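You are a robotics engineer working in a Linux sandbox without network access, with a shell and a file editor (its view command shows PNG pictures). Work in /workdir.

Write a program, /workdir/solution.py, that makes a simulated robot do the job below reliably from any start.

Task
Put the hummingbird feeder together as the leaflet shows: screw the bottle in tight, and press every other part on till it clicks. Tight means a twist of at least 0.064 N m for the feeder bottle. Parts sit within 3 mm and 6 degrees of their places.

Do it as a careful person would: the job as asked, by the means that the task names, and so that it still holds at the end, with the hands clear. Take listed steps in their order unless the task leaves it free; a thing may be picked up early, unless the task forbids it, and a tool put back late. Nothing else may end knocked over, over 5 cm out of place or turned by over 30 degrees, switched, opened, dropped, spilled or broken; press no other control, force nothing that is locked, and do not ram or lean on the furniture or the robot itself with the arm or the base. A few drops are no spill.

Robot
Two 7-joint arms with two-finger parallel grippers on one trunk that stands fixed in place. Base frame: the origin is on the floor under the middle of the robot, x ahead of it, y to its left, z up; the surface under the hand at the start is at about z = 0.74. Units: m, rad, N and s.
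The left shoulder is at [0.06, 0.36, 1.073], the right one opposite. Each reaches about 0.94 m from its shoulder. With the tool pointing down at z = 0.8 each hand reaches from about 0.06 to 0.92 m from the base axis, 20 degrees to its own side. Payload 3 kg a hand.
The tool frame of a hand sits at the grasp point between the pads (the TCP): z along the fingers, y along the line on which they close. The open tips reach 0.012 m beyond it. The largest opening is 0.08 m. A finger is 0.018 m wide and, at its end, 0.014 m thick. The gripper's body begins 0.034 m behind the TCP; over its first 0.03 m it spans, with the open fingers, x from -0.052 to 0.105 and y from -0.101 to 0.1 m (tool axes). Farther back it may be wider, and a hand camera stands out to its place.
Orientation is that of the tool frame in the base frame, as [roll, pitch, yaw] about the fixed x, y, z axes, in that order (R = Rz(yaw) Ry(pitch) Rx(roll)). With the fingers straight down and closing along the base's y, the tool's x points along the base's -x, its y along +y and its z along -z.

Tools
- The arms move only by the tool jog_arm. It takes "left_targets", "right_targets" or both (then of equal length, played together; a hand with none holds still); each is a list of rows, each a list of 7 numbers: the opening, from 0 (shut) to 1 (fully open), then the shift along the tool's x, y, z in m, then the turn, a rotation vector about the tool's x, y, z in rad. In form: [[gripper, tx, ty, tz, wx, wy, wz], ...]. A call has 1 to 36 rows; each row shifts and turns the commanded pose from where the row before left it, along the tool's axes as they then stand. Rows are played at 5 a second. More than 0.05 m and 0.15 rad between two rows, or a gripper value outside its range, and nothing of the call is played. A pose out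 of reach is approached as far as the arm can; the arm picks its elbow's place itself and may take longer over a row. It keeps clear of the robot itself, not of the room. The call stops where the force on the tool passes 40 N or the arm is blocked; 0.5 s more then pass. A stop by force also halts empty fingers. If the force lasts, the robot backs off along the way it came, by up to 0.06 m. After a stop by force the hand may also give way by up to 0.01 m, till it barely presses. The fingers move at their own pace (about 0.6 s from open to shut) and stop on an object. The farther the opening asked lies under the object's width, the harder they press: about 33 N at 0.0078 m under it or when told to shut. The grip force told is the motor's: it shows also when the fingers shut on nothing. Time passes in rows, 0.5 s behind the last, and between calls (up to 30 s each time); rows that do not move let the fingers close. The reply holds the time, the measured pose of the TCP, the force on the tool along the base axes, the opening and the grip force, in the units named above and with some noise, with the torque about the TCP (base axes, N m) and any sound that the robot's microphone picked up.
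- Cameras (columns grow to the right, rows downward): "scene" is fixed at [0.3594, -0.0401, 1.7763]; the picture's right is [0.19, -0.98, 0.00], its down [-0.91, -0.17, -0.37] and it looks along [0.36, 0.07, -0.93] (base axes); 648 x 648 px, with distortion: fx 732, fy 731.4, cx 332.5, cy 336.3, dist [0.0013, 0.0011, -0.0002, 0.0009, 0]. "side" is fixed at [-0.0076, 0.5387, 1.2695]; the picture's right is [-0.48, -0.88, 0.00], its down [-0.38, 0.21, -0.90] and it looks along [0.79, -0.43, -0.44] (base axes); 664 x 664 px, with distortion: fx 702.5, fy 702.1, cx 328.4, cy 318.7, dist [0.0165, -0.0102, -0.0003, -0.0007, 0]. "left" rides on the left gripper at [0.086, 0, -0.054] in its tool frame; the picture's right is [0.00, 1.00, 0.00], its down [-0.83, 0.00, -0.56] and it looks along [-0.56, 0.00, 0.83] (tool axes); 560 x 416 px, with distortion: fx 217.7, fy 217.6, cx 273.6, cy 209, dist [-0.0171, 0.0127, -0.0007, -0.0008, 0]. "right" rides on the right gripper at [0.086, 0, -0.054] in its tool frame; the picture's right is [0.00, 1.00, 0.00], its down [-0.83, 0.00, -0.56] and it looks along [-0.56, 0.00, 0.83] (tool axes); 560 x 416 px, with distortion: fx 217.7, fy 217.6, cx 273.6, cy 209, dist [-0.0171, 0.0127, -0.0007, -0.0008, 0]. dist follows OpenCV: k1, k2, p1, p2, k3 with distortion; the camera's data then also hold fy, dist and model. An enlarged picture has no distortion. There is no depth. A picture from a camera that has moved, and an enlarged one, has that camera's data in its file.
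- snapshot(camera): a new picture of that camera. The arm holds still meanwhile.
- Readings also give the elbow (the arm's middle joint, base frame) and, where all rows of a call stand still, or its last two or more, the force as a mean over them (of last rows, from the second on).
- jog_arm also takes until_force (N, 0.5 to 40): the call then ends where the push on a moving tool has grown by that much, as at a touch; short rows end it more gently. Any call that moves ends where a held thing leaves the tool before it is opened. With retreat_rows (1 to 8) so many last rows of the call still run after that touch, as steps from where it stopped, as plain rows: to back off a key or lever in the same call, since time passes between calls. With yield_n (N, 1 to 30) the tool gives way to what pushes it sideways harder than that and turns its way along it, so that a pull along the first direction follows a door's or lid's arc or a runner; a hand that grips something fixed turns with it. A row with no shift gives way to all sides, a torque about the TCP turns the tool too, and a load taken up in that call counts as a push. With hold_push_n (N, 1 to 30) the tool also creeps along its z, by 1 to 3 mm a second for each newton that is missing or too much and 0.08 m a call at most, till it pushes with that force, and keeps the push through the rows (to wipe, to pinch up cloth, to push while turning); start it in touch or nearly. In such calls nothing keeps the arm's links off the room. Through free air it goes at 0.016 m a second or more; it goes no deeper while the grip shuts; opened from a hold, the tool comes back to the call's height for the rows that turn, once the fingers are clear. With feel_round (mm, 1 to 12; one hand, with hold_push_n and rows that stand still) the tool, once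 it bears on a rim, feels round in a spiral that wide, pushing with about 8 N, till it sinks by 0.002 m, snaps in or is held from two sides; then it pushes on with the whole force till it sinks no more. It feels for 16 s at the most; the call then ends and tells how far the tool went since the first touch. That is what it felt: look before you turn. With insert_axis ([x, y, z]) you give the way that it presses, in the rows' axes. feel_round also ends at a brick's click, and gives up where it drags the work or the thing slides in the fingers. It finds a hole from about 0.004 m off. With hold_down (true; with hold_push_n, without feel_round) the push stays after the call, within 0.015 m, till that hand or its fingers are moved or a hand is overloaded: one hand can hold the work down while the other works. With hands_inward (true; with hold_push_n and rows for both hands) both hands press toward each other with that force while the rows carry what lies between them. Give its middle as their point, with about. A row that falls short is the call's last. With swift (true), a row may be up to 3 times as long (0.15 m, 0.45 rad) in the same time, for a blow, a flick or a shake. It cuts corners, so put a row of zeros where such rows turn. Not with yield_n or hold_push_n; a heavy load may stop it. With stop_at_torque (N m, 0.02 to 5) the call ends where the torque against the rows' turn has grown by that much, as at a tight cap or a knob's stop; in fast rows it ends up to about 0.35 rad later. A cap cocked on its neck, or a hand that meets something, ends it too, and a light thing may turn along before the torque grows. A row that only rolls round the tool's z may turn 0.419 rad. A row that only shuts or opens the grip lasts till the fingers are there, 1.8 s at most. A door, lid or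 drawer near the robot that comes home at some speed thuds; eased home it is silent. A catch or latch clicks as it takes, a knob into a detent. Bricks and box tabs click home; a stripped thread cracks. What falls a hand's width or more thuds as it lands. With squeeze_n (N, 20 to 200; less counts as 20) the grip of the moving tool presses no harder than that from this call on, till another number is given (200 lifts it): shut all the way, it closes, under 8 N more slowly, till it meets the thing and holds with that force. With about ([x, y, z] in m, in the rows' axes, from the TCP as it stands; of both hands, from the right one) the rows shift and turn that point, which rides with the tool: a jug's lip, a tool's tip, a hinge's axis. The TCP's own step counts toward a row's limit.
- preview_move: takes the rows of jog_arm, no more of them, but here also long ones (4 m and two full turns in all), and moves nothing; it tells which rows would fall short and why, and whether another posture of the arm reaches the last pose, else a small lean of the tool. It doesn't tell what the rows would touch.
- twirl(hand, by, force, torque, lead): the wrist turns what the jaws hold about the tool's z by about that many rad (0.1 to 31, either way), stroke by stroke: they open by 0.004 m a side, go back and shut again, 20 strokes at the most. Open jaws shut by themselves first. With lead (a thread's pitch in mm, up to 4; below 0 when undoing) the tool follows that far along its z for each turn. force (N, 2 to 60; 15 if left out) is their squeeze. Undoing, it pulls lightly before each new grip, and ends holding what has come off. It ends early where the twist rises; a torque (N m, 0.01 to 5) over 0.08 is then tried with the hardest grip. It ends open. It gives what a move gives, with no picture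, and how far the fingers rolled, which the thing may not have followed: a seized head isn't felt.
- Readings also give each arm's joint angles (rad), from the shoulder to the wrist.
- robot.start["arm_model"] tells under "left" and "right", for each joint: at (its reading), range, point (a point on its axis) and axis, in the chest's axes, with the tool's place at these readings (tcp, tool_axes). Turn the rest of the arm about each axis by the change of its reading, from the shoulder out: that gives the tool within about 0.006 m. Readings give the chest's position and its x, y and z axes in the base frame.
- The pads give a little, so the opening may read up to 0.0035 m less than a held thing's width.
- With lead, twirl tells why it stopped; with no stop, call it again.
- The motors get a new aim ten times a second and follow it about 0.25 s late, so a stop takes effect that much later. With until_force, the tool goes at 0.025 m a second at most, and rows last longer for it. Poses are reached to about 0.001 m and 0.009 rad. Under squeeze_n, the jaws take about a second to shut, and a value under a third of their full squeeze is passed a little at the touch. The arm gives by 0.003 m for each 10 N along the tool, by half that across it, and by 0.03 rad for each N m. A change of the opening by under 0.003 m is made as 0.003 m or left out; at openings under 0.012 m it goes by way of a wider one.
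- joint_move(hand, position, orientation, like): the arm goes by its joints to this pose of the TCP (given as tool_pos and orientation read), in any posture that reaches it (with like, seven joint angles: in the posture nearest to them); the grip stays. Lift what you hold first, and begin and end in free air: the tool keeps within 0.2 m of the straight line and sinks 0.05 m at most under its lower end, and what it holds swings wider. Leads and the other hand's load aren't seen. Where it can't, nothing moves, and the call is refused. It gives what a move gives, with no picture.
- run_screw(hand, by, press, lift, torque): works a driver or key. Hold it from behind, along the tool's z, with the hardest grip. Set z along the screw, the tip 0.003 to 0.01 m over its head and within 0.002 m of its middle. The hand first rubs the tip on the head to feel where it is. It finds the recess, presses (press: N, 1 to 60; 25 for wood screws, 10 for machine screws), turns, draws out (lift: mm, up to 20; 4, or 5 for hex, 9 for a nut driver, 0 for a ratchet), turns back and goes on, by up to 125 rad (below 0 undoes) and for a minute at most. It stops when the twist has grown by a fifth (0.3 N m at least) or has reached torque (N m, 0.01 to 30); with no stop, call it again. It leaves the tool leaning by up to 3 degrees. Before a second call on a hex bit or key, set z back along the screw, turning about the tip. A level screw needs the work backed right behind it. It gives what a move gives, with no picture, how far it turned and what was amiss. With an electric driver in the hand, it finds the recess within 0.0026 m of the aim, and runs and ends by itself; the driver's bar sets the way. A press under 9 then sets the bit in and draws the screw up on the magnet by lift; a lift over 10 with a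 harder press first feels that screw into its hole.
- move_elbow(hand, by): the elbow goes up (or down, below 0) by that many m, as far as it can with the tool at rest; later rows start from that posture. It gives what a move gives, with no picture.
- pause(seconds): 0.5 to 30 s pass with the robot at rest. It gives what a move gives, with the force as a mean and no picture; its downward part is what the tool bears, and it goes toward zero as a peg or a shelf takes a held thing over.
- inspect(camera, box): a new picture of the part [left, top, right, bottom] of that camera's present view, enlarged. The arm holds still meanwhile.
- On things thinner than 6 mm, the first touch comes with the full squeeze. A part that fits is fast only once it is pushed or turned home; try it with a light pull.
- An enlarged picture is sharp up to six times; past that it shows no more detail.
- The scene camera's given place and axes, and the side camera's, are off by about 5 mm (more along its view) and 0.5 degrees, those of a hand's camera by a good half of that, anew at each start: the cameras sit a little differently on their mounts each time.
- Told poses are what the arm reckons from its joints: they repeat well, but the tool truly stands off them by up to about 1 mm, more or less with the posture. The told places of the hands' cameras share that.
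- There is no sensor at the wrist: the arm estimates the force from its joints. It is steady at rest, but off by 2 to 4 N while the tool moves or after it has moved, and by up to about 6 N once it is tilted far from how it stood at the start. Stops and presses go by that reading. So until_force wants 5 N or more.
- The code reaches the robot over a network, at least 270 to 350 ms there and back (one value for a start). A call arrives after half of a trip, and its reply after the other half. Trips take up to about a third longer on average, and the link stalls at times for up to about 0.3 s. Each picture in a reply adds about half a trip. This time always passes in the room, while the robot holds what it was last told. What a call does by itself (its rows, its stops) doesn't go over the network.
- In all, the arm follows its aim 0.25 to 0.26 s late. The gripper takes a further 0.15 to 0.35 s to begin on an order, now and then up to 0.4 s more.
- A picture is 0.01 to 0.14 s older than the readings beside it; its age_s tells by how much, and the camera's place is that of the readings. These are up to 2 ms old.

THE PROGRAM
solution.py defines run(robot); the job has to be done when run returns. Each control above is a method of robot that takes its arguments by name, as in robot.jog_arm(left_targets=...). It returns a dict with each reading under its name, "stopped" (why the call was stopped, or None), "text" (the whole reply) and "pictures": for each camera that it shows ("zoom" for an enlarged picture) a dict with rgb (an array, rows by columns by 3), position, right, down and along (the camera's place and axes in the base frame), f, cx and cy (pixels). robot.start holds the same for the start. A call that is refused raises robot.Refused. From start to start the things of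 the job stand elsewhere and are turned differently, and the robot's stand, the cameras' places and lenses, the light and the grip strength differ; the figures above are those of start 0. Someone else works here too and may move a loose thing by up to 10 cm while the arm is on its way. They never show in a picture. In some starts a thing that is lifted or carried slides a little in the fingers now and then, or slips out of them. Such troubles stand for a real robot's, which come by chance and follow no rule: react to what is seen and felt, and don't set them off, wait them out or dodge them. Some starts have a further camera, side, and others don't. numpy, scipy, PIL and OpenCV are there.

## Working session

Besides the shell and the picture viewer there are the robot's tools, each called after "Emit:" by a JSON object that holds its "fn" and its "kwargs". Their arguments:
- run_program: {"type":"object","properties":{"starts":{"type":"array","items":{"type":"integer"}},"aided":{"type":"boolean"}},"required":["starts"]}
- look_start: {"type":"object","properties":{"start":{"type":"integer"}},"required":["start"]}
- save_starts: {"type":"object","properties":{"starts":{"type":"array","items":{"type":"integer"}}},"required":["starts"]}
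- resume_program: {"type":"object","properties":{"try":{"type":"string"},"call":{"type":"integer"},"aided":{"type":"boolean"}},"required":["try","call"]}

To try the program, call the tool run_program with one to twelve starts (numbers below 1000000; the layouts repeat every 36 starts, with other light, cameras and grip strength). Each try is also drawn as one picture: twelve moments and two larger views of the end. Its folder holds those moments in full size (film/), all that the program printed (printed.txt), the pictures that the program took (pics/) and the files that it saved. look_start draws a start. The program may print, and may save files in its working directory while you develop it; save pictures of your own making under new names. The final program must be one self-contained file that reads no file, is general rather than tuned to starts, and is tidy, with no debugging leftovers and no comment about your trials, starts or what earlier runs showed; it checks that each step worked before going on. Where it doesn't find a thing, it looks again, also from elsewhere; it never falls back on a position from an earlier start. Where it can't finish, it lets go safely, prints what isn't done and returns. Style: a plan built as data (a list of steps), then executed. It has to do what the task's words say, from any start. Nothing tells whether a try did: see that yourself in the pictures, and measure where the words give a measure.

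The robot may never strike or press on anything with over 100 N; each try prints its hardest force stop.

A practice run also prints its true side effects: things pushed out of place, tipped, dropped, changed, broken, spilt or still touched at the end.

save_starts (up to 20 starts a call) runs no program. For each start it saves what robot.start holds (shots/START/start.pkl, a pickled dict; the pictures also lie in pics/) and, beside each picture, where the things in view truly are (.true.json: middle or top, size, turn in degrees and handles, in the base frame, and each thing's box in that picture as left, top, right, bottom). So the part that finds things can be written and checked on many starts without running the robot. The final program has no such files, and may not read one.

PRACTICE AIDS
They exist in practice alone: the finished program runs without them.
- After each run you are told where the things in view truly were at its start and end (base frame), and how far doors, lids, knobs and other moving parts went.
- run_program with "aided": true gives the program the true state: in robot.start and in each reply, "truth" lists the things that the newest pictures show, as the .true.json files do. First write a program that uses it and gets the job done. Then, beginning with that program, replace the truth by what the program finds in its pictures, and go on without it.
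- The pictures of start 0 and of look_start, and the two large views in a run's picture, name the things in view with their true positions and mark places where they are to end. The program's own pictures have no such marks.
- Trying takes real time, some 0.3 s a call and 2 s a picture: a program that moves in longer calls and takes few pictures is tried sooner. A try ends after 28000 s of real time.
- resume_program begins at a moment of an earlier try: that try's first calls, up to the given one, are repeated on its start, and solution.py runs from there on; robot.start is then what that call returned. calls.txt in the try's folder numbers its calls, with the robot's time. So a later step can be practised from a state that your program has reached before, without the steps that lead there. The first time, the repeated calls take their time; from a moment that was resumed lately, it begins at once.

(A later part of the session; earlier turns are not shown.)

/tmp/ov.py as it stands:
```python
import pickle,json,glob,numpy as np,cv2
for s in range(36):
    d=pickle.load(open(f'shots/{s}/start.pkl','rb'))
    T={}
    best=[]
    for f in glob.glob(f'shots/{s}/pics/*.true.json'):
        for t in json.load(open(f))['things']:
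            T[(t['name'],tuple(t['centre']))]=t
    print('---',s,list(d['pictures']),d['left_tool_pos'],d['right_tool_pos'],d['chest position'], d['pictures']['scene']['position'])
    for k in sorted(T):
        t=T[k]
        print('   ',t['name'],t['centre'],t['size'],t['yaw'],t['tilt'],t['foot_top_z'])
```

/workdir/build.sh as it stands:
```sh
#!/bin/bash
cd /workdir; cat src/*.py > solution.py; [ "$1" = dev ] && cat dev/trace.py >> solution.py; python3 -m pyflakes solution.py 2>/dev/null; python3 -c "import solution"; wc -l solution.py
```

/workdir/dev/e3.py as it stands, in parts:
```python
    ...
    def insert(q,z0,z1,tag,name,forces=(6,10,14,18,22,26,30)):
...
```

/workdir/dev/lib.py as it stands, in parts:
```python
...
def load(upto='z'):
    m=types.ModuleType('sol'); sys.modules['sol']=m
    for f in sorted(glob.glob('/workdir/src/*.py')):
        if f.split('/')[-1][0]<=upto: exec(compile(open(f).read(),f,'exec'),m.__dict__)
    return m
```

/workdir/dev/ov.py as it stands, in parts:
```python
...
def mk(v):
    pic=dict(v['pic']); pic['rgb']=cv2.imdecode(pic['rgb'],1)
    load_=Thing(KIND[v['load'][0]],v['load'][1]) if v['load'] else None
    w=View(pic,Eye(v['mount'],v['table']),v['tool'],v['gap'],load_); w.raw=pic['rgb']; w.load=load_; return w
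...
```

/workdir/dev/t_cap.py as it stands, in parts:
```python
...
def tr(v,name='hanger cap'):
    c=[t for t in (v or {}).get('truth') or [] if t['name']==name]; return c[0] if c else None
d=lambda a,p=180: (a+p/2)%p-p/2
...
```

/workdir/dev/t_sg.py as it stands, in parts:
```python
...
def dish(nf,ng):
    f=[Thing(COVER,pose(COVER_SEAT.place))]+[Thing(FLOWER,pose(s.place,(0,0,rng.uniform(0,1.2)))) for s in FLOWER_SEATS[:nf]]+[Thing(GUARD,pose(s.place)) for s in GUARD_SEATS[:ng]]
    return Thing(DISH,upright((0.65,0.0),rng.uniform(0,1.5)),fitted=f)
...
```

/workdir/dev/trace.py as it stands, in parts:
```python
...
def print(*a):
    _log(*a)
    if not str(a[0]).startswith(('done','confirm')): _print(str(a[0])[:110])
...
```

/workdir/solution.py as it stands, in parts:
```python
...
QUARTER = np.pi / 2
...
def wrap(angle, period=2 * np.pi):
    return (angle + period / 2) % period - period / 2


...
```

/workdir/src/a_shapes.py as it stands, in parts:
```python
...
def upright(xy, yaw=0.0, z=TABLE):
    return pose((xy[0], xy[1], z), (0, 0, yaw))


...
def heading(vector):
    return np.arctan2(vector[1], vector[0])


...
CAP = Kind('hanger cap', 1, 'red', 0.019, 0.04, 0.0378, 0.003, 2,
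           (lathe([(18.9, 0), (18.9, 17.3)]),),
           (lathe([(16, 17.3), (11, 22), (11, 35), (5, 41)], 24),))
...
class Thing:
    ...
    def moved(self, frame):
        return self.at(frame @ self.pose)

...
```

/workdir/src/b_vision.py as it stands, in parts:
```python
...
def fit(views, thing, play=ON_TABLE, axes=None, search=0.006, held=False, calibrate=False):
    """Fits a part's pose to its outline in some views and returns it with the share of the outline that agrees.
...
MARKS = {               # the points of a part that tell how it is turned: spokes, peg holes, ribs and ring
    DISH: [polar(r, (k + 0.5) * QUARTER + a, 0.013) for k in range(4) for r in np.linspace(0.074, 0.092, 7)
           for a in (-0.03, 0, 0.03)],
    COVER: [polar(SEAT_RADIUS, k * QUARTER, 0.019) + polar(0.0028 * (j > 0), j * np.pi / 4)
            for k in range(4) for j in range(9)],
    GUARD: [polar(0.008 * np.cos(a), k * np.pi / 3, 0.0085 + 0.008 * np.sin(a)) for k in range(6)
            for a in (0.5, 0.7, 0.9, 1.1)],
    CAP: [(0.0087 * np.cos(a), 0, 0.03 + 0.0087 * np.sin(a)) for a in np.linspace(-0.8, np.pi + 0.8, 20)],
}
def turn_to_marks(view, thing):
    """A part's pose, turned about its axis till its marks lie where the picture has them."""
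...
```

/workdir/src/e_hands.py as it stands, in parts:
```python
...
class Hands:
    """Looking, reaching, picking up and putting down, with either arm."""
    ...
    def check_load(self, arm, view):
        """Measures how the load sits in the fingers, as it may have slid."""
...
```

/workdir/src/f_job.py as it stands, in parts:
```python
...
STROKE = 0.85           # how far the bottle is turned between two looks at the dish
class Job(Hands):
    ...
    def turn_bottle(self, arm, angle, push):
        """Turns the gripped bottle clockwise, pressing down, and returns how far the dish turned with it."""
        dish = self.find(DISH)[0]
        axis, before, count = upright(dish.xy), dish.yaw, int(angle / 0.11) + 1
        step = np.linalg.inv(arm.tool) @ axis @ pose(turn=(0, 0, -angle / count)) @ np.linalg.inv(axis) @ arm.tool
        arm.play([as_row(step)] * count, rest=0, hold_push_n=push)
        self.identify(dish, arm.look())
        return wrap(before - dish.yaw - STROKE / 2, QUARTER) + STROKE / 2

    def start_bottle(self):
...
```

```bash
cd /workdir && cat > dev/t_cap2.py <<'E'
import sys; sys.path.insert(0,'/workdir/dev')
from t_cap import *
np.set_printoptions(precision=4,suppress=True,linewidth=200)
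D=[];H=[]
class A: pass
for run,a,b,c in C:
    ta,tb=tr(a),tr(b)
    if not (ta and tb): continue
    w=mk(a); f,s=fit([w],Thing(CAP,upright(ta['centre']))); D.append((w,Thing(CAP,f),ta['yaw']))
    w=mk(b); h=A(); h.load=w.load; Hands.check_load(None,h,w); w.clear=np.ones_like(w.clear); H.append((w,h.load.moved(w.tool),tb['yaw']))
for name,S in (('table',D),('held',H)):
  out=[]
  for R in (0.008,0.0085,0.009,0.0095):
   for z in (0.0265,0.027,0.0275,0.028,0.0285,0.029,0.03):
    for lo in (-0.6,-0.3,0):
      MARKS[CAP]=[(R*np.cos(a),0,z+R*np.sin(a)) for a in np.linspace(lo,np.pi-lo,20)]
      e=np.array([d(np.degrees(heading(turn_to_marks(w,t)[:,0]))-y) for w,t,y in S]); out.append((np.sqrt((e**2).mean()),np.abs(e).max(),R,z,lo))
  print(name)
  for o in sorted(out)[:6]: print(np.round(o,4))
E
python3 dev/t_cap2.py
```

```text
table
[2.2443 4.9372 0.009  0.028  0.    ]
[ 2.2662  5.8436  0.009   0.0285 -0.6   ]
[ 2.351   5.3419  0.009   0.028  -0.3   ]
[ 2.4351  5.1605  0.0085  0.0285 -0.3   ]
[ 2.5599  5.9281  0.009   0.0285 -0.3   ]
[ 2.5926  5.4035  0.009   0.028  -0.6   ]
held
[ 5.0391 16.4502  0.009   0.0285 -0.6   ]
[ 5.4001 18.1459  0.009   0.0285 -0.3   ]
[ 5.7003 14.9473  0.009   0.029  -0.6   ]
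[ 5.7298 19.87    0.009   0.0285  0.    ]
[ 5.8434 14.5653  0.009   0.029  -0.3   ]
[ 6.4652 15.3218  0.0095  0.028  -0.6   ]
```

```bash
cd /workdir && python3 - <<'E'
import sys; sys.path.insert(0,'tools'); from sub import sub
sub('src/b_vision.py',("CAP: [(0.0087 * np.cos(a), 0, 0.03 + 0.0087 * np.sin(a)) for a in np.linspace(-0.8, np.pi + 0.8, 20)],",
"CAP: [(0.009 * np.cos(a), 0, 0.028 + 0.009 * np.sin(a)) for a in np.linspace(-0.3, np.pi + 0.3, 20)],"))
sub('src/f_job.py',("""        return wrap(before - dish.yaw - STROKE / 2, QUARTER) + STROKE / 2
""","""        dragged = wrap(before - dish.yaw - STROKE / 2, QUARTER) + STROKE / 2
        dish.pose = upright(dish.xy, before - dragged)
        return dragged
"""))
E
./build.sh && diff dev/final_v1.py solution.py; cp solution.py dev/final_v2.py; md5sum solution.py
```

```text
1967 solution.py
485c485
<     CAP: [(0.0087 * np.cos(a), 0, 0.03 + 0.0087 * np.sin(a)) for a in np.linspace(-0.8, np.pi + 0.8, 20)],
---
>     CAP: [(0.009 * np.cos(a), 0, 0.028 + 0.009 * np.sin(a)) for a in np.linspace(-0.3, np.pi + 0.3, 20)],
1752c1752,1754
<         return wrap(before - dish.yaw - STROKE / 2, QUARTER) + STROKE / 2
---
>         dragged = wrap(before - dish.yaw - STROKE / 2, QUARTER) + STROKE / 2
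>         dish.pose = upright(dish.xy, before - dragged)
>         return dragged
5dffda139a8bf288a58ae2dc3a27f3a7  solution.py
```

Emit:
{"fn": "run_program", "kwargs": {"starts": [110,111,112,113,114,115,116,117,118,119]}}

```text
start 110: the program ran to its end; ended at 828 s after 421 calls; force stops 0; side effects: none; picture: runs/037_start110/film.png
truly, at the start (base frame, m): nectar dish middle [0.722, 0.081, 0.761], turned -90.0 degrees; feeder cover middle [0.698, 0.307, 0.752], turned 31.0 degrees; feeder flower middle [0.566, 0.051, 0.749], turned -110.0 degrees; bee guard middle [0.682, -0.233, 0.748], turned 5.0 degrees; feeder flower middle [0.823, 0.467, 0.749], turned 176.0 degrees; bee guard middle [0.67, -0.156, 0.748], turned -153.0 degrees; feeder flower middle [0.556, 0.347, 0.749], turned 125.0 degrees; bee guard middle [0.628, -0.291, 0.748], turned -130.0 degrees; feeder flower middle [0.635, 0.566, 0.749], turned -93.0 degrees; bee guard middle [0.822, -0.314, 0.748], turned -73.0 degrees; feeder bottle middle [0.648, -0.08, 0.768], turned 36.0 degrees; hanger cap middle [0.582, -0.238, 0.76], turned -177.0 degrees; draining peg middle [0.772, -0.129, 0.761], turned -90.0 degrees
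truly, at the end (base frame, m): nectar dish middle [0.64, 0.07, 0.761], turned -141.0 degrees; feeder cover middle [0.64, 0.07, 0.77], turned -51.0 degrees; feeder flower middle [0.671, 0.031, 0.776], turned -52.0 degrees; bee guard middle [0.679, 0.101, 0.787], turned 69.0 degrees; feeder flower middle [0.609, 0.109, 0.776], turned 166.0 degrees; bee guard middle [0.601, 0.039, 0.787], turned 130.0 degrees; feeder flower middle [0.679, 0.101, 0.776], turned 20.0 degrees; bee guard middle [0.671, 0.031, 0.787], turned -172.0 degrees; feeder flower middle [0.601, 0.039, 0.776], turned 162.0 degrees; bee guard middle [0.609, 0.109, 0.787], turned -170.0 degrees; feeder bottle middle [0.64, 0.07, 0.843], turned 170.0 degrees; hanger cap middle [0.64, 0.07, 0.929], turned -47.0 degrees
done: find the parts
done: set the dish where both hands can work
done: press the cover on
done: press flower 1 on
done: press flower 2 on
done: press flower 3 on
done: press flower 4 on
done: press bee guard 1 on
done: press bee guard 2 on
done: press bee guard 3 on
done: press bee guard 4 on
done: lay the hanger cap ready
setback (stand the bottle on the draining peg): the bottle is not as it was
done: stand the bottle on the draining peg
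done: set the bottle into the dish
done: screw the bottle tight
done: press the hanger cap on
done: take the hands away
the feeder is together

start 111: the program ran to its end; ended at 1168 s after 563 calls; force stops 0; side effects: none; picture: runs/037_start111/film.png
truly, at the start (base frame, m): nectar dish middle [0.761, -0.012, 0.761], turned 178.0 degrees; feeder cover middle [0.834, 0.27, 0.752], turned 88.0 degrees; feeder flower middle [0.631, 0.133, 0.749], turned 152.0 degrees; bee guard middle [0.558, -0.106, 0.748], turned 86.0 degrees; feeder flower middle [0.557, 0.066, 0.749], turned 42.0 degrees; bee guard middle [0.819, -0.254, 0.748], turned -6.0 degrees; feeder flower middle [0.711, 0.166, 0.749], turned -172.0 degrees; bee guard middle [0.651, -0.329, 0.748], turned 21.0 degrees; feeder flower middle [0.695, 0.432, 0.749], turned -86.0 degrees; bee guard middle [0.605, -0.264, 0.748], turned -7.0 degrees; feeder bottle middle [0.626, -0.389, 0.768], turned 3.0 degrees; hanger cap middle [0.581, -0.17, 0.76], turned -98.0 degrees; draining peg middle [0.772, -0.179, 0.761], turned -90.0 degrees
truly, at the end (base frame, m): nectar dish middle [0.664, -0.021, 0.761], turned 91.0 degrees; feeder cover middle [0.664, -0.021, 0.77], turned 2.0 degrees; feeder flower middle [0.714, -0.02, 0.776], turned 55.0 degrees; bee guard middle [0.665, -0.071, 0.787], turned -30.0 degrees; feeder flower middle [0.663, 0.029, 0.776], turned 54.0 degrees; bee guard middle [0.614, -0.023, 0.787], turned -149.0 degrees; feeder flower middle [0.665, -0.071, 0.776], turned 127.0 degrees; bee guard middle [0.663, 0.029, 0.787], turned 57.0 degrees; feeder flower middle [0.614, -0.023, 0.776], turned 127.0 degrees; bee guard middle [0.714, -0.02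, 0.787], turned 32.0 degrees; feeder bottle middle [0.664, -0.021, 0.843], turned -119.0 degrees; hanger cap middle [0.664, -0.021, 0.929], turned -90.0 degrees; draining peg middle [0.769, -0.179, 0.761], turned -90.0 degrees
done: find the parts
setback (set the dish where both hands can work): the dish slipped out of the fingers
done: set the dish where both hands can work
done: press the cover on
done: press flower 1 on
done: press flower 2 on
done: press flower 3 on
done: press flower 4 on
done: press bee guard 1 on
done: press bee guard 2 on
setback (press bee guard 3 on): the bee guard slipped out of the fingers
done: press bee guard 3 on
setback (press bee guard 4 on): the bee guard is not as it was
done: press bee guard 4 on
done: lay the hanger cap ready
done: stand the bottle on the draining peg
done: set the bottle into the dish
done: screw the bottle tight
done: press the hanger cap on
done: take the hands away
the feeder is together

start 112: the program ran to its end; ended at 970 s after 494 calls; force stops 0; side effects: none; picture: runs/037_start112/film.png
truly, at the start (base frame, m): nectar dish middle [0.694, -0.14, 0.761], turned -90.0 degrees; feeder cover middle [0.82, 0.083, 0.752], turned -180.0 degrees; feeder flower middle [0.691, 0.247, 0.749], turned 131.0 degrees; bee guard middle [0.618, 0.017, 0.748], turned -58.0 degrees; feeder flower middle [0.672, 0.151, 0.749], turned 35.0 degrees; bee guard middle [0.599, -0.289, 0.748], turned 2.0 degrees; feeder flower middle [0.614, 0.335, 0.749], turned -27.0 degrees; bee guard middle [0.562, -0.122, 0.748], turned 139.0 degrees; feeder flower middle [0.665, 0.069, 0.749], turned -156.0 degrees; bee guard middle [0.702, -0.512, 0.748], turned 27.0 degrees; feeder bottle middle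 [0.867, -0.227, 0.768], turned -85.0 degrees; hanger cap middle [0.723, -0.42, 0.76], turned -164.0 degrees; draining peg middle [0.772, -0.329, 0.761], turned -90.0 degrees
truly, at the end (base frame, m): nectar dish middle [0.637, -0.073, 0.761], turned -137.0 degrees; feeder cover middle [0.637, -0.073, 0.77], turned 44.0 degrees; feeder flower middle [0.603, -0.037, 0.776], turned 167.0 degrees; bee guard middle [0.601, -0.108, 0.787], turned -166.0 degrees; feeder flower middle [0.673, -0.039, 0.776], turned -49.0 degrees; bee guard middle [0.673, -0.039, 0.787], turned -106.0 degrees; feeder flower middle [0.601, -0.108, 0.776], turned 170.0 degrees; bee guard middle [0.672, -0.109, 0.787], turned 133.0 degrees; feeder flower middle [0.672, -0.109, 0.776], turned -116.0 degrees; bee guard middle [0.603, -0.037, 0.787], turned 13.0 degrees; feeder bottle middle [0.637, -0.073, 0.843], turned -125.0 degrees; hanger cap middle [0.637, -0.073, 0.929], turned 135.0 degrees; draining peg middle [0.772, -0.329, 0.761], turned -90.0 degrees
done: find the parts
done: set the dish where both hands can work
done: press the cover on
done: press flower 1 on
done: press flower 2 on
done: press flower 3 on
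done: press flower 4 on
done: press bee guard 1 on
setback (press bee guard 2 on): the bee guard slipped out of the fingers
done: press bee guard 2 on
done: press bee guard 3 on
done: press bee guard 4 on
done: lay the hanger cap ready
done: stand the bottle on the draining peg
done: set the bottle into the dish
done: screw the bottle tight
done: press the hanger cap on
done: take the hands away
the feeder is together

start 113: the program ran to its end; ended at 1293 s after 652 calls; force stops 0; side effects: none; picture: runs/037_start113/film.png
truly, at the start (base frame, m): nectar dish middle [0.605, -0.441, 0.761], turned 154.0 degrees; feeder cover middle [0.839, -0.317, 0.752], turned -146.0 degrees; feeder flower middle [0.662, -0.16, 0.749], turned 45.0 degrees; bee guard middle [0.617, -0.216, 0.748], turned 89.0 degrees; feeder flower middle [0.518, -0.294, 0.749], turned -136.0 degrees; bee guard middle [0.273, -0.586, 0.748], turned -129.0 degrees; feeder flower middle [0.81, -0.08, 0.749], turned 50.0 degrees; bee guard middle [0.337, -0.714, 0.748], turned -70.0 degrees; feeder flower middle [0.747, -0.188, 0.749], turned 85.0 degrees; bee guard middle [0.443, -0.329, 0.748], turned -152.0 degrees; feeder bottle middle [0.277, -0.661, 0.768], turned -106.0 degrees; hanger cap middle [0.527, -0.709, 0.76], turned 149.0 degrees; draining peg middle [0.49, -0.601, 0.761], turned -135.0 degrees
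truly, at the end (base frame, m): nectar dish middle [0.607, -0.442, 0.761], turned 154.0 degrees; feeder cover middle [0.607, -0.442, 0.77], turned 155.0 degrees; feeder flower middle [0.653, -0.463, 0.776], turned 46.0 degrees; bee guard middle [0.628, -0.396, 0.787], turned 35.0 degrees; feeder flower middle [0.562, -0.421, 0.776], turned -171.0 degrees; bee guard middle [0.586, -0.487, 0.787], turned -145.0 degrees; feeder flower middle [0.586, -0.487, 0.776], turned 46.0 degrees; bee guard middle [0.562, -0.421, 0.787], turned -24.0 degrees; feeder flower middle [0.628, -0.396, 0.776], turned 121.0 degrees; bee guard middle [0.653, -0.463, 0.787], turned -25.0 degrees; feeder bottle middle [0.6, -0.81, 0.767], turned -30.0 degrees; hanger cap middle [0.527, -0.709, 0.76], turned 149.0 degrees; draining peg middle [0.491, -0.602, 0.761], turned -135.0 degrees
done: find the parts
done: set the dish where both hands can work
done: press the cover on
done: press flower 1 on
done: press flower 2 on
done: press flower 3 on
done: press flower 4 on
done: press bee guard 1 on
done: press bee guard 2 on
done: press bee guard 3 on
setback (press bee guard 4 on): the bee guard is not as it was
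done: press bee guard 4 on
done: lay the hanger cap ready
done: stand the bottle on the draining peg
setback (set the bottle into the dish): the bottle slipped out of the fingers
setback (set the bottle into the dish): no way to grip the bottle
setback (set the bottle into the dish): the bottle slipped out of the fingers
setback (set the bottle into the dish): no way to grip the bottle
setback (set the bottle into the dish): no way to grip the bottle
setback (set the bottle into the dish): the bottle slipped out of the fingers
setback (set the bottle into the dish): no way to grip the bottle
setback (set the bottle into the dish): no way to grip the bottle
done: let go of everything
not done: set the bottle into the dish; screw the bottle tight; press the hanger cap on; take the hands away

start 114: the program ran to its end; ended at 744 s after 387 calls; force stops 0; side effects: none; picture: runs/037_start114/film.png
truly, at the start (base frame, m): nectar dish middle [0.736, -0.063, 0.761], turned -89.0 degrees; feeder cover middle [0.71, 0.165, 0.752], turned 4.0 degrees; feeder flower middle [0.72, 0.345, 0.749], turned 135.0 degrees; bee guard middle [0.567, -0.052, 0.748], turned 89.0 degrees; feeder flower middle [0.577, 0.116, 0.749], turned -5.0 degrees; bee guard middle [0.626, -0.226, 0.748], turned -87.0 degrees; feeder flower middle [0.609, 0.383, 0.749], turned -98.0 degrees; bee guard middle [0.675, -0.314, 0.748], turned 27.0 degrees; feeder flower middle [0.583, 0.257, 0.749], turned 12.0 degrees; bee guard middle [0.652, -0.457, 0.748], turned 38.0 degrees; feeder bottle middle [0.791, -0.329, 0.768], turned -172.0 degrees; hanger cap middle [0.573, -0.241, 0.76], turned -37.0 degrees; draining peg middle [0.768, -0.237, 0.761], turned -61.0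 degrees
truly, at the end (base frame, m): nectar dish middle [0.663, -0.048, 0.761], turned -151.0 degrees; feeder cover middle [0.663, -0.048, 0.77], turned -151.0 degrees; feeder flower middle [0.688, -0.091, 0.776], turned 11.0 degrees; bee guard middle [0.688, -0.091, 0.787], turned 60.0 degrees; feeder flower middle [0.639, -0.004, 0.776], turned -133.0 degrees; bee guard middle [0.639, -0.004, 0.787], turned 180.0 degrees; feeder flower middle [0.62, -0.072, 0.776], turned -131.0 degrees; bee guard middle [0.707, -0.023, 0.787], turned 60.0 degrees; feeder flower middle [0.707, -0.023, 0.776], turned -62.0 degrees; bee guard middle [0.62, -0.072, 0.787], turned 58.0 degrees; feeder bottle middle [0.663, -0.048, 0.843], turned -109.0 degrees; hanger cap middle [0.663, -0.048, 0.929], turned -56.0 degrees; draining peg middle [0.768, -0.237, 0.761], turned -61.0 degrees
done: find the parts
done: set the dish where both hands can work
done: press the cover on
done: press flower 1 on
done: press flower 2 on
done: press flower 3 on
done: press flower 4 on
done: press bee guard 1 on
done: press bee guard 2 on
done: press bee guard 3 on
done: press bee guard 4 on
done: lay the hanger cap ready
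done: stand the bottle on the draining peg
done: set the bottle into the dish
done: screw the bottle tight
done: press the hanger cap on
done: take the hands away
the feeder is together

start 115: the program ran to its end; ended at 802 s after 408 calls; force stops 0; side effects: none; picture: runs/037_start115/film.png
truly, at the start (base frame, m): nectar dish middle [0.755, 0.149, 0.761], turned -96.0 degrees; feeder cover middle [0.761, 0.374, 0.752], turned -168.0 degrees; feeder flower middle [0.59, 0.178, 0.749], turned 94.0 degrees; bee guard middle [0.597, -0.264, 0.748], turned 0.0 degrees; feeder flower middle [0.579, -0.011, 0.749], turned 113.0 degrees; bee guard middle [0.643, -0.097, 0.748], turned 35.0 degrees; feeder flower middle [0.594, 0.459, 0.749], turned 163.0 degrees; bee guard middle [0.594, -0.379, 0.748], turned -17.0 degrees; feeder flower middle [0.701, 0.566, 0.749], turned 24.0 degrees; bee guard middle [0.59, 0.127, 0.748], turned -166.0 degrees; feeder bottle middle [0.623, -0.3, 0.768], turned -153.0 degrees; hanger cap middle [0.573, -0.118, 0.76], turned -176.0 degrees
truly, at the end (base frame, m): nectar dish middle [0.678, 0.019, 0.761], turned -146.0 degrees; feeder cover middle [0.678, 0.019, 0.77], turned 124.0 degrees; feeder flower middle [0.72, 0.046, 0.776], turned 18.0 degrees; bee guard middle [0.637, -0.009, 0.787], turned 64.0 degrees; feeder flower middle [0.706, -0.023, 0.776], turned 88.0 degrees; bee guard middle [0.72, 0.046, 0.787], turned -56.0 degrees; feeder flower middle [0.65, 0.06, 0.776], turned 160.0 degrees; bee guard middle [0.65, 0.06, 0.787], turned -114.0 degrees; feeder flower middle [0.637, -0.009, 0.776], turned -128.0 degrees; bee guard middle [0.706, -0.023, 0.787], turned -177.0 degrees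; feeder bottle middle [0.678, 0.019, 0.843], turned -117.0 degrees; hanger cap middle [0.678, 0.019, 0.929], turned -60.0 degrees
done: find the parts
done: set the dish where both hands can work
done: press the cover on
done: press flower 1 on
done: press flower 2 on
done: press flower 3 on
done: press flower 4 on
done: press bee guard 1 on
done: press bee guard 2 on
done: press bee guard 3 on
done: press bee guard 4 on
done: lay the hanger cap ready
done: stand the bottle on the draining peg
done: set the bottle into the dish
done: screw the bottle tight
done: press the hanger cap on
done: take the hands away
the feeder is together

start 116: the program ran to its end; ended at 765 s after 392 calls; force stops 0; side effects: none; picture: runs/037_start116/film.png
truly, at the start (base frame, m): nectar dish middle [0.73, 0.028, 0.761], turned -89.0 degrees; feeder cover middle [0.907, 0.275, 0.752], turned 176.0 degrees; feeder flower middle [0.73, 0.267, 0.749], turned 94.0 degrees; bee guard middle [0.777, 0.213, 0.748], turned -79.0 degrees; feeder flower middle [0.544, 0.024, 0.749], turned -155.0 degrees; bee guard middle [0.545, 0.132, 0.748], turned 74.0 degrees; feeder flower middle [0.63, 0.264, 0.749], turned 110.0 degrees; bee guard middle [0.663, -0.401, 0.748], turned -68.0 degrees; feeder flower middle [0.66, 0.326, 0.749], turned -157.0 degrees; bee guard middle [0.643, -0.358, 0.748], turned -56.0 degrees; feeder bottle middle [0.596, -0.218, 0.768], turned -134.0 degrees; hanger cap middle [0.855, -0.2, 0.76], turned 12.0 degrees; draining peg middle [0.772, -0.179, 0.761], turned -90.0 degrees
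truly, at the end (base frame, m): nectar dish middle [0.668, -0.031, 0.761], turned -150.0 degrees; feeder cover middle [0.668, -0.031, 0.77], turned -60.0 degrees; feeder flower middle [0.643, 0.012, 0.776], turned -61.0 degrees; bee guard middle [0.711, -0.006, 0.787], turned 180.0 degrees; feeder flower middle [0.624, -0.056, 0.776], turned -134.0 degrees; bee guard middle [0.693, -0.074, 0.787], turned -1.0 degrees; feeder flower middle [0.711, -0.006, 0.776], turned -47.0 degrees; bee guard middle [0.624, -0.056, 0.787], turned -61.0 degrees; feeder flower middle [0.693, -0.074, 0.776], turned 154.0 degrees; bee guard middle [0.643, 0.012, 0.787], turned -177.0 degrees; feeder bottle middle [0.668, -0.031, 0.843], turned -121.0 degrees; hanger cap middle [0.668, -0.031, 0.929], turned -53.0 degrees; draining peg middle [0.772, -0.179, 0.761], turned -90.0 degrees
done: find the parts
setback (set the dish where both hands can work): the dish slipped out of the fingers
done: set the dish where both hands can work
done: press the cover on
done: press flower 1 on
done: press flower 2 on
done: press flower 3 on
done: press flower 4 on
done: press bee guard 1 on
done: press bee guard 2 on
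done: press bee guard 3 on
done: press bee guard 4 on
done: lay the hanger cap ready
done: stand the bottle on the draining peg
done: set the bottle into the dish
done: screw the bottle tight
done: press the hanger cap on
done: take the hands away
the feeder is together

start 117: the program ran to its end; ended at 898 s after 434 calls; force stops 0; side effects: none; picture: runs/037_start117/film.png
truly, at the start (base frame, m): nectar dish middle [0.558, -0.418, 0.761], turned -139.0 degrees; feeder cover middle [0.774, -0.32, 0.752], turned -63.0 degrees; feeder flower middle [0.588, -0.208, 0.749], turned -89.0 degrees; bee guard middle [0.346, -0.473, 0.748], turned -18.0 degrees; feeder flower middle [0.695, -0.215, 0.749], turned -77.0 degrees; bee guard middle [0.662, -0.537, 0.748], turned 128.0 degrees; feeder flower middle [0.868, -0.09, 0.749], turned 79.0 degrees; bee guard middle [0.362, -0.42, 0.748], turned -92.0 degrees; feeder flower middle [0.725, -0.115, 0.749], turned -67.0 degrees; bee guard middle [0.322, -0.59, 0.748], turned -169.0 degrees; feeder bottle middle [0.442, -0.588, 0.768], turned 110.0 degrees; hanger cap middle [0.359, -0.68, 0.76], turned 62.0 degrees; draining peg middle [0.53, -0.656, 0.761], turned -153.0 degrees
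truly, at the end (base frame, m): nectar dish middle [0.562, -0.42, 0.761], turned 169.0 degrees; feeder cover middle [0.562, -0.42, 0.77], turned -101.0 degrees; feeder flower middle [0.572, -0.371, 0.776], turned 135.0 degrees; bee guard middle [0.553, -0.469, 0.787], turned -69.0 degrees; feeder flower middle [0.611, -0.429, 0.776], turned -86.0 degrees; bee guard middle [0.611, -0.429, 0.787], turned 169.0 degrees; feeder flower middle [0.553, -0.469, 0.776], turned -10.0 degrees; bee guard middle [0.513, -0.411, 0.787], turned -129.0 degrees; feeder flower middle [0.513, -0.411, 0.776], turned 132.0 degrees; bee guard middle [0.572, -0.371, 0.787], turned 50.0 degrees; feeder bottle middle [0.562, -0.42, 0.843], turned -160.0 degrees; hanger cap middle [0.562, -0.42, 0.929], turned 168.0 degrees; draining peg middle [0.528, -0.656, 0.761], turned -153.0 degrees; leaflet middle [0.784, -0.675, 0.873], turned -135.0 degrees
done: find the parts
done: set the dish where both hands can work
done: press the cover on
done: press flower 1 on
done: press flower 2 on
setback (press flower 3 on): the flower is not as it was
done: press flower 3 on
done: press flower 4 on
done: press bee guard 1 on
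setback (press bee guard 2 on): the bee guard is not as it was
setback (press bee guard 2 on): the fingers did not close on the bee guard
setback (press bee guard 2 on): the bee guard is not as it was
done: press bee guard 2 on
done: press bee guard 3 on
done: press bee guard 4 on
done: lay the hanger cap ready
done: stand the bottle on the draining peg
done: set the bottle into the dish
done: screw the bottle tight
done: press the hanger cap on
done: take the hands away
the feeder is together

start 118: the program ran to its end; ended at 1015 s after 500 calls; force stops 0; side effects: none; picture: runs/037_start118/film.png
truly, at the start (base frame, m): nectar dish middle [0.722, -0.119, 0.761], turned -90.0 degrees; feeder cover middle [0.783, 0.113, 0.752], turned -74.0 degrees; feeder flower middle [0.554, -0.037, 0.749], turned 41.0 degrees; bee guard middle [0.55, -0.101, 0.748], turned 17.0 degrees; feeder flower middle [0.859, -0.086, 0.749], turned -27.0 degrees; bee guard middle [0.874, -0.181, 0.748], turned 92.0 degrees; feeder flower middle [0.635, 0.248, 0.749], turned -14.0 degrees; bee guard middle [0.763, -0.522, 0.748], turned 100.0 degrees; feeder flower middle [0.617, 0.185, 0.749], turned 74.0 degrees; bee guard middle [0.822, -0.246, 0.748], turned 84.0 degrees; feeder bottle middle [0.706, -0.522, 0.768], turned 20.0 degrees; hanger cap middle [0.63, -0.407, 0.76], turned -45.0 degrees; draining peg middle [0.772, -0.329, 0.761], turned -90.0 degrees
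truly, at the end (base frame, m): nectar dish middle [0.658, -0.03, 0.761], turned -146.0 degrees; feeder cover middle [0.658, -0.03, 0.77], turned 125.0 degrees; feeder flower middle [0.687, -0.071, 0.776], turned -55.0 degrees; bee guard middle [0.699, -0.002, 0.787], turned 5.0 degrees; feeder flower middle [0.617, -0.059, 0.776], turned -55.0 degrees; bee guard middle [0.63, 0.011, 0.787], turned 63.0 degrees; feeder flower middle [0.63, 0.011, 0.776], turned -124.0 degrees; bee guard middle [0.617, -0.059, 0.787], turned -117.0 degrees; feeder flower middle [0.699, -0.002, 0.776], turned 16.0 degrees; bee guard middle [0.687, -0.071, 0.787], turned 125.0 degrees; feeder bottle middle [0.658, -0.03, 0.843], turned -126.0 degrees; hanger cap middle [0.658, -0.03, 0.929], turned -54.0 degrees; draining peg middle [0.772, -0.329, 0.761], turned -90.0 degrees
done: find the parts
done: set the dish where both hands can work
done: press the cover on
done: press flower 1 on
done: press flower 2 on
done: press flower 3 on
done: press flower 4 on
done: press bee guard 1 on
done: press bee guard 2 on
done: press bee guard 3 on
setback (press bee guard 4 on): the bottle slipped out of the fingers
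done: press bee guard 4 on
done: lay the hanger cap ready
done: stand the bottle on the draining peg
done: set the bottle into the dish
done: screw the bottle tight
done: press the hanger cap on
done: take the hands away
the feeder is together

start 119: the program ran to its end; ended at 786 s after 394 calls; force stops 0; side effects: none; picture: runs/037_start119/film.png
truly, at the start (base frame, m): nectar dish middle [0.73, 0.1, 0.761], turned -89.0 degrees; feeder cover middle [0.791, 0.436, 0.752], turned -26.0 degrees; feeder flower middle [0.768, 0.27, 0.749], turned 68.0 degrees; bee guard middle [0.797, -0.246, 0.748], turned 3.0 degrees; feeder flower middle [0.578, 0.138, 0.749], turned 28.0 degrees; bee guard middle [0.848, -0.205, 0.748], turned -105.0 degrees; feeder flower middle [0.64, 0.28, 0.749], turned -10.0 degrees; bee guard middle [0.714, -0.055, 0.748], turned 96.0 degrees; feeder flower middle [0.573, 0.437, 0.749], turned -44.0 degrees; bee guard middle [0.551, -0.097, 0.748], turned -19.0 degrees; feeder bottle middle [0.597, -0.27, 0.768], turned 164.0 degrees; hanger cap middle [0.722, -0.252, 0.76], turned -139.0 degrees; draining peg middle [0.772, -0.129, 0.761], turned -90.0 degrees
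truly, at the end (base frame, m): nectar dish middle [0.64, 0.005, 0.761], turned -146.0 degrees; feeder cover middle [0.64, 0.005, 0.77], turned -146.0 degrees; feeder flower middle [0.682, 0.032, 0.776], turned 16.0 degrees; bee guard middle [0.612, 0.046, 0.787], turned -58.0 degrees; feeder flower middle [0.668, -0.037, 0.776], turned -128.0 degrees; bee guard middle [0.599, -0.023, 0.787], turned -116.0 degrees; feeder flower middle [0.612, 0.046, 0.776], turned -132.0 degrees; bee guard middle [0.668, -0.037, 0.787], turned 64.0 degrees; feeder flower middle [0.599, -0.023, 0.776], turned -129.0 degrees; bee guard middle [0.682, 0.032, 0.787], turned -56.0 degrees; feeder bottle middle [0.64, 0.005, 0.843], turned -117.0 degrees; hanger cap middle [0.64, 0.005, 0.929], turned -54.0 degrees
done: find the parts
done: set the dish where both hands can work
done: press the cover on
done: press flower 1 on
done: press flower 2 on
done: press flower 3 on
done: press flower 4 on
done: press bee guard 1 on
done: press bee guard 2 on
done: press bee guard 3 on
done: press bee guard 4 on
done: lay the hanger cap ready
done: stand the bottle on the draining peg
done: set the bottle into the dish
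done: screw the bottle tight
done: press the hanger cap on
done: take the hands away
the feeder is together
```

View /workdir/runs/037_start113/film.png

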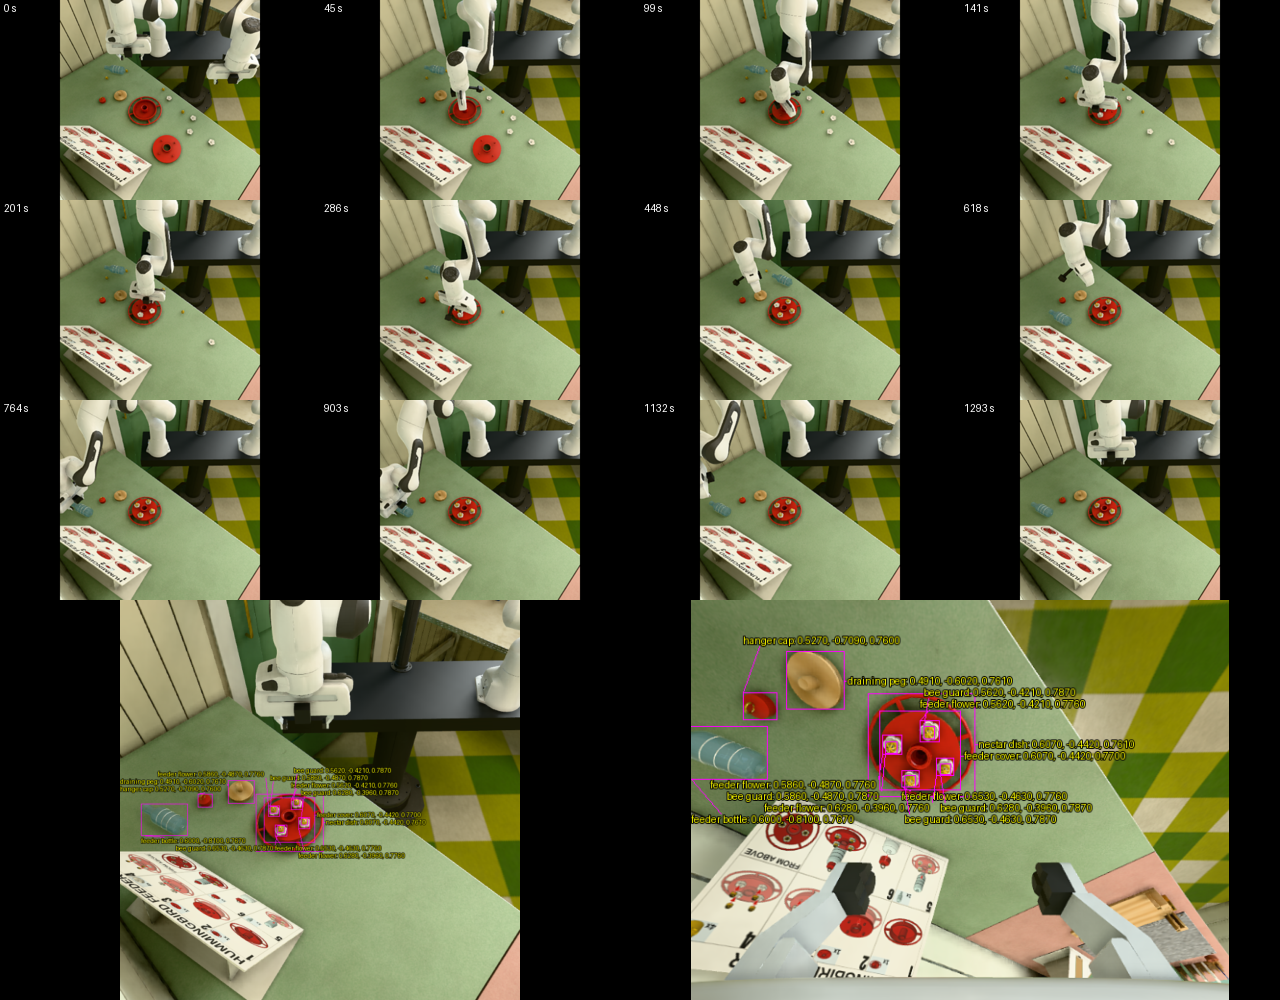

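```bash
cd /workdir && ./build.sh dev
```

```text
2052 solution.py
```

Emit:
{"fn": "run_program", "kwargs": {"starts": [113], "aided": true}}

```text
start 113: the program ran to its end; ended at 830 s after 424 calls; force stops 0; side effects: none; picture: runs/038_start113/film.png
truly, at the start (base frame, m): nectar dish middle [0.605, -0.441, 0.761], turned 154.0 degrees; feeder cover middle [0.839, -0.317, 0.752], turned -146.0 degrees; feeder flower middle [0.662, -0.16, 0.749], turned 45.0 degrees; bee guard middle [0.617, -0.216, 0.748], turned 89.0 degrees; feeder flower middle [0.518, -0.294, 0.749], turned -136.0 degrees; bee guard middle [0.273, -0.586, 0.748], turned -129.0 degrees; feeder flower middle [0.81, -0.08, 0.749], turned 50.0 degrees; bee guard middle [0.337, -0.714, 0.748], turned -70.0 degrees; feeder flower middle [0.747, -0.188, 0.749], turned 85.0 degrees; bee guard middle [0.443, -0.329, 0.748], turned -152.0 degrees; feeder bottle middle [0.277, -0.661, 0.768], turned -106.0 degrees; hanger cap middle [0.527, -0.709, 0.76], turned 149.0 degrees; draining peg middle [0.49, -0.601, 0.761], turned -135.0 degrees
truly, at the end (base frame, m): nectar dish middle [0.611, -0.443, 0.761], turned 88.0 degrees; feeder cover middle [0.611, -0.443, 0.77], turned -2.0 degrees; feeder flower middle [0.61, -0.493, 0.776], turned -21.0 degrees; bee guard middle [0.661, -0.444, 0.787], turned 88.0 degrees; feeder flower middle [0.613, -0.393, 0.776], turned 124.0 degrees; bee guard middle [0.561, -0.441, 0.787], turned -152.0 degrees; feeder flower middle [0.561, -0.441, 0.776], turned -21.0 degrees; bee guard middle [0.613, -0.393, 0.787], turned -93.0 degrees; feeder flower middle [0.661, -0.444, 0.776], turned 55.0 degrees; bee guard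 middle [0.61, -0.493, 0.787], turned 90.0 degrees; feeder bottle middle [0.611, -0.443, 0.843], turned -163.0 degrees; hanger cap middle [0.611, -0.443, 0.929], turned 86.0 degrees; draining peg middle [0.49, -0.601, 0.761], turned -135.0 degrees
setback (press the cover on): the fingers met something on the way to the cover
setback (press the cover on): the cover slipped out of the fingers
setback (press bee guard 4 on): the bee guard is not as it was
the feeder is together
```

```bash
cd /workdir && awk '$2>=440{printf "%s:%d:%s ",$1,$2,substr($4,1,2)}' runs/037_start113/calls.txt | fold -w 220; echo; ls runs/037_start113/pics | wc -l; ls runs/037_start113/pics | tail -6; cat runs/037_start113/pics/$(ls runs/037_start113/pics | grep json | tail -1) | head -c 600; ls dev; grep -l "resume\|fitted" dev/e*.py
```

```text
233:447:pr 234:449:jo 235:450:jo 236:453:jo 237:453:sn 238:455:pr 239:457:jo 240:459:jo 241:461:jo 242:463:jo 243:463:pr 244:467:jo 245:471:jo 246:472:jo 247:474:jo 248:475:pr 249:477:jo 250:477:sn 251:480:pr 252:482:jo 
253:484:jo 254:485:jo 255:487:jo 256:487:pr 257:490:jo 258:491:sn 259:493:jo 260:495:jo 261:497:jo 262:499:jo 263:501:jo 264:503:jo 265:505:jo 266:505:sn 267:506:pr 268:509:jo 269:510:sn 270:510:pr 271:514:jo 272:514:sn 
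273:516:pr 274:517:jo 275:520:jo 276:522:jo 277:524:jo 278:528:jo 279:531:jo 280:534:jo 281:534:sn 282:536:jo 283:537:jo 284:542:jo 285:544:jo 286:546:jo 287:549:jo 288:552:jo 289:552:pr 290:555:jo 291:555:sn 292:557:pr 
293:558:jo 294:562:jo 295:563:jo 296:565:jo 297:566:pr 298:568:jo 299:569:jo 300:571:jo 301:571:pr 302:580:jo 303:581:jo 304:581:sn 305:582:pr 306:586:jo 307:586:sn 308:587:pr 309:591:jo 310:591:sn 311:592:pr 312:596:jo 
313:596:sn 314:617:pr 315:625:jo 316:627:jo 317:627:sn 318:627:pr 319:632:jo 320:632:sn 321:632:pr 322:636:jo 323:637:sn 324:637:pr 325:642:jo 326:642:sn 327:644:pr 328:652:jo 329:654:jo 330:654:sn 331:655:pr 332:657:jo 
333:658:jo 334:662:jo 335:663:sn 336:663:pr 337:667:jo 338:668:sn 339:668:pr 340:672:jo 341:673:sn 342:688:pr 343:689:jo 344:691:jo 345:694:jo 346:695:sn 347:696:pr 348:697:jo 349:700:jo 350:703:jo 351:704:jo 352:705:pr 
353:708:jo 354:712:jo 355:713:jo 356:715:jo 357:717:pr 358:719:jo 359:719:sn 360:720:pr 361:722:jo 362:725:jo 363:727:jo 364:729:jo 365:729:pr 366:731:jo 367:735:jo 368:737:jo 369:739:jo 370:740:pr 371:743:jo 372:743:sn 
373:744:pr 374:746:jo 375:749:jo 376:751:jo 377:753:jo 378:754:pr 379:755:jo 380:760:jo 381:761:jo 382:763:jo 383:764:pr 384:767:jo 385:767:sn 386:769:jo 387:771:pr 388:774:jo 389:774:sn 390:776:pr 391:777:jo 392:780:jo 
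393:782:jo 394:784:jo 395:785:pr 396:787:jo 397:791:jo 398:792:jo 399:794:jo 400:796:pr 401:798:jo 402:798:sn 403:799:pr 404:801:jo 405:804:jo 406:806:jo 407:808:jo 408:810:jo 409:812:jo 410:812:pr 411:820:jo 412:820:sn 
413:821:pr 414:822:jo 415:824:jo 416:828:jo 417:828:sn 418:829:pr 419:833:jo 420:833:sn 421:834:pr 422:835:jo 423:837:jo 424:841:jo 425:841:sn 426:857:pr 427:860:jo 428:861:sn 429:862:pr 430:863:jo 431:866:jo 432:869:jo 
433:870:jo 434:871:pr 435:873:jo 436:877:jo 437:878:jo 438:880:jo 439:882:pr 440:884:jo 441:885:sn 442:886:pr 443:888:jo 444:891:jo 445:893:jo 446:894:jo 447:895:pr 448:897:jo 449:901:jo 450:902:jo 451:904:jo 452:906:pr 
453:908:jo 454:908:sn 455:910:pr 456:911:jo 457:914:jo 458:916:jo 459:918:jo 460:919:pr 461:921:jo 462:925:jo 463:926:jo 464:928:jo 465:928:pr 466:932:jo 467:932:sn 468:934:jo 469:936:pr 470:939:jo 471:939:sn 472:940:pr 
473:942:jo 474:945:jo 475:947:jo 476:949:jo 477:950:pr 478:951:jo 479:956:jo 480:958:jo 481:960:jo 482:962:pr 483:964:jo 484:964:sn 485:966:pr 486:967:jo 487:970:jo 488:972:jo 489:974:jo 490:975:pr 491:977:jo 492:981:jo 
493:982:jo 494:984:jo 495:986:pr 496:988:jo 497:989:sn 498:990:pr 499:992:jo 500:995:jo 501:997:jo 502:998:jo 503:999:pr 504:1001:jo 505:1005:jo 506:1007:jo 507:1009:jo 508:1009:pr 509:1012:jo 510:1012:sn 511:1015:jo 512
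:1017:pr 513:1020:jo 514:1020:sn 515:1021:pr 516:1023:jo 517:1026:jo 518:1028:jo 519:1030:jo 520:1031:pr 521:1032:jo 522:1037:jo 523:1038:jo 524:1040:jo 525:1042:pr 526:1044:jo 527:1045:sn 528:1046:pr 529:1048:jo 530:105
1:jo 531:1053:jo 532:1055:jo 533:1056:pr 534:1057:jo 535:1062:jo 536:1063:jo 537:1065:jo 538:1067:pr 539:1069:jo 540:1070:sn 541:1071:pr 542:1073:jo 543:1076:jo 544:1078:jo 545:1080:jo 546:1080:pr 547:1083:jo 548:1085:jo
 549:1087:jo 550:1087:pr 551:1095:jo 552:1096:sn 553:1096:pr 554:1098:jo 555:1099:jo 556:1103:jo 557:1104:sn 558:1104:pr 559:1108:jo 560:1109:sn 561:1109:pr 562:1111:jo 563:1112:jo 564:1117:jo 565:1117:sn 566:1131:pr 567
:1134:jo 568:1135:sn 569:1136:pr 570:1138:jo 571:1141:jo 572:1143:jo 573:1145:jo 574:1145:pr 575:1147:jo 576:1151:jo 577:1152:jo 578:1154:jo 579:1156:pr 580:1159:jo 581:1159:sn 582:1160:pr 583:1162:jo 584:1165:jo 585:116
7:jo 586:1169:jo 587:1169:pr 588:1171:jo 589:1175:jo 590:1177:jo 591:1179:jo 592:1180:pr 593:1183:jo 594:1183:sn 595:1184:pr 596:1186:jo 597:1189:jo 598:1191:jo 599:1193:jo 600:1194:pr 601:1195:jo 602:1200:jo 603:1201:jo
 604:1203:jo 605:1203:pr 606:1207:jo 607:1207:sn 608:1209:jo 609:1211:pr 610:1214:jo 611:1214:sn 612:1215:pr 613:1217:jo 614:1220:jo 615:1222:jo 616:1224:jo 617:1225:pr 618:1226:jo 619:1231:jo 620:1232:jo 621:1234:jo 622
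:1236:pr 623:1238:jo 624:1238:sn 625:1240:pr 626:1241:jo 627:1244:jo 628:1246:jo 629:1248:jo 630:1249:pr 631:1251:jo 632:1255:jo 633:1256:jo 634:1258:jo 635:1260:pr 636:1262:jo 637:1263:sn 638:1264:pr 639:1266:jo 640:126
9:jo 641:1271:jo 642:1272:jo 643:1273:pr 644:1275:jo 645:1279:jo 646:1281:jo 647:1283:jo 648:1283:pr 649:1286:jo 650:1287:sn 651:1289:jo 652:1292:jo 
198
682_right.json
682_right.png
696_right.json
696_right.png
709_right.json
709_right.png
{"position": [0.4088, -0.6262, 0.9076], "right": [-0.28, 0.96, -0.0011], "down": [0.7937, 0.2321, 0.5622], "along": [0.54, 0.1566, -0.827], "f": 217.7, "cx": 273.6, "cy": 209.0, "fy": 217.6, "dist": [-0.0171, 0.0127, -0.0007, -0.0008, 0], "model": "radial", "age_s": 0.033}allstray.sh
base.py
cap.pkl
e1.py
e10.py
e11.py
e12.py
e13.py
e14.py
e15.py
e2.py
e3.py
e4.py
e5.py
e6.py
e7.py
e8.py
e9.py
final_v1.py
final_v2.py
fk.py
geo.pkl
geo.py
held.pkl
inject.py
lib.py
ov.py
ov2.py
ov3.py
t_cal.py
t_cap.py
t_cap2.py
t_det.py
t_dish.py
t_fit.py
t_fl.py
t_flip.py
t_fore.py
t_glare.py
t_held.py
t_held2.py
t_held3.py
t_hole.py
t_hub.py
t_ik.py
t_reach.py
t_reach2.py
t_sg.py
t_stray.py
trace.py
```

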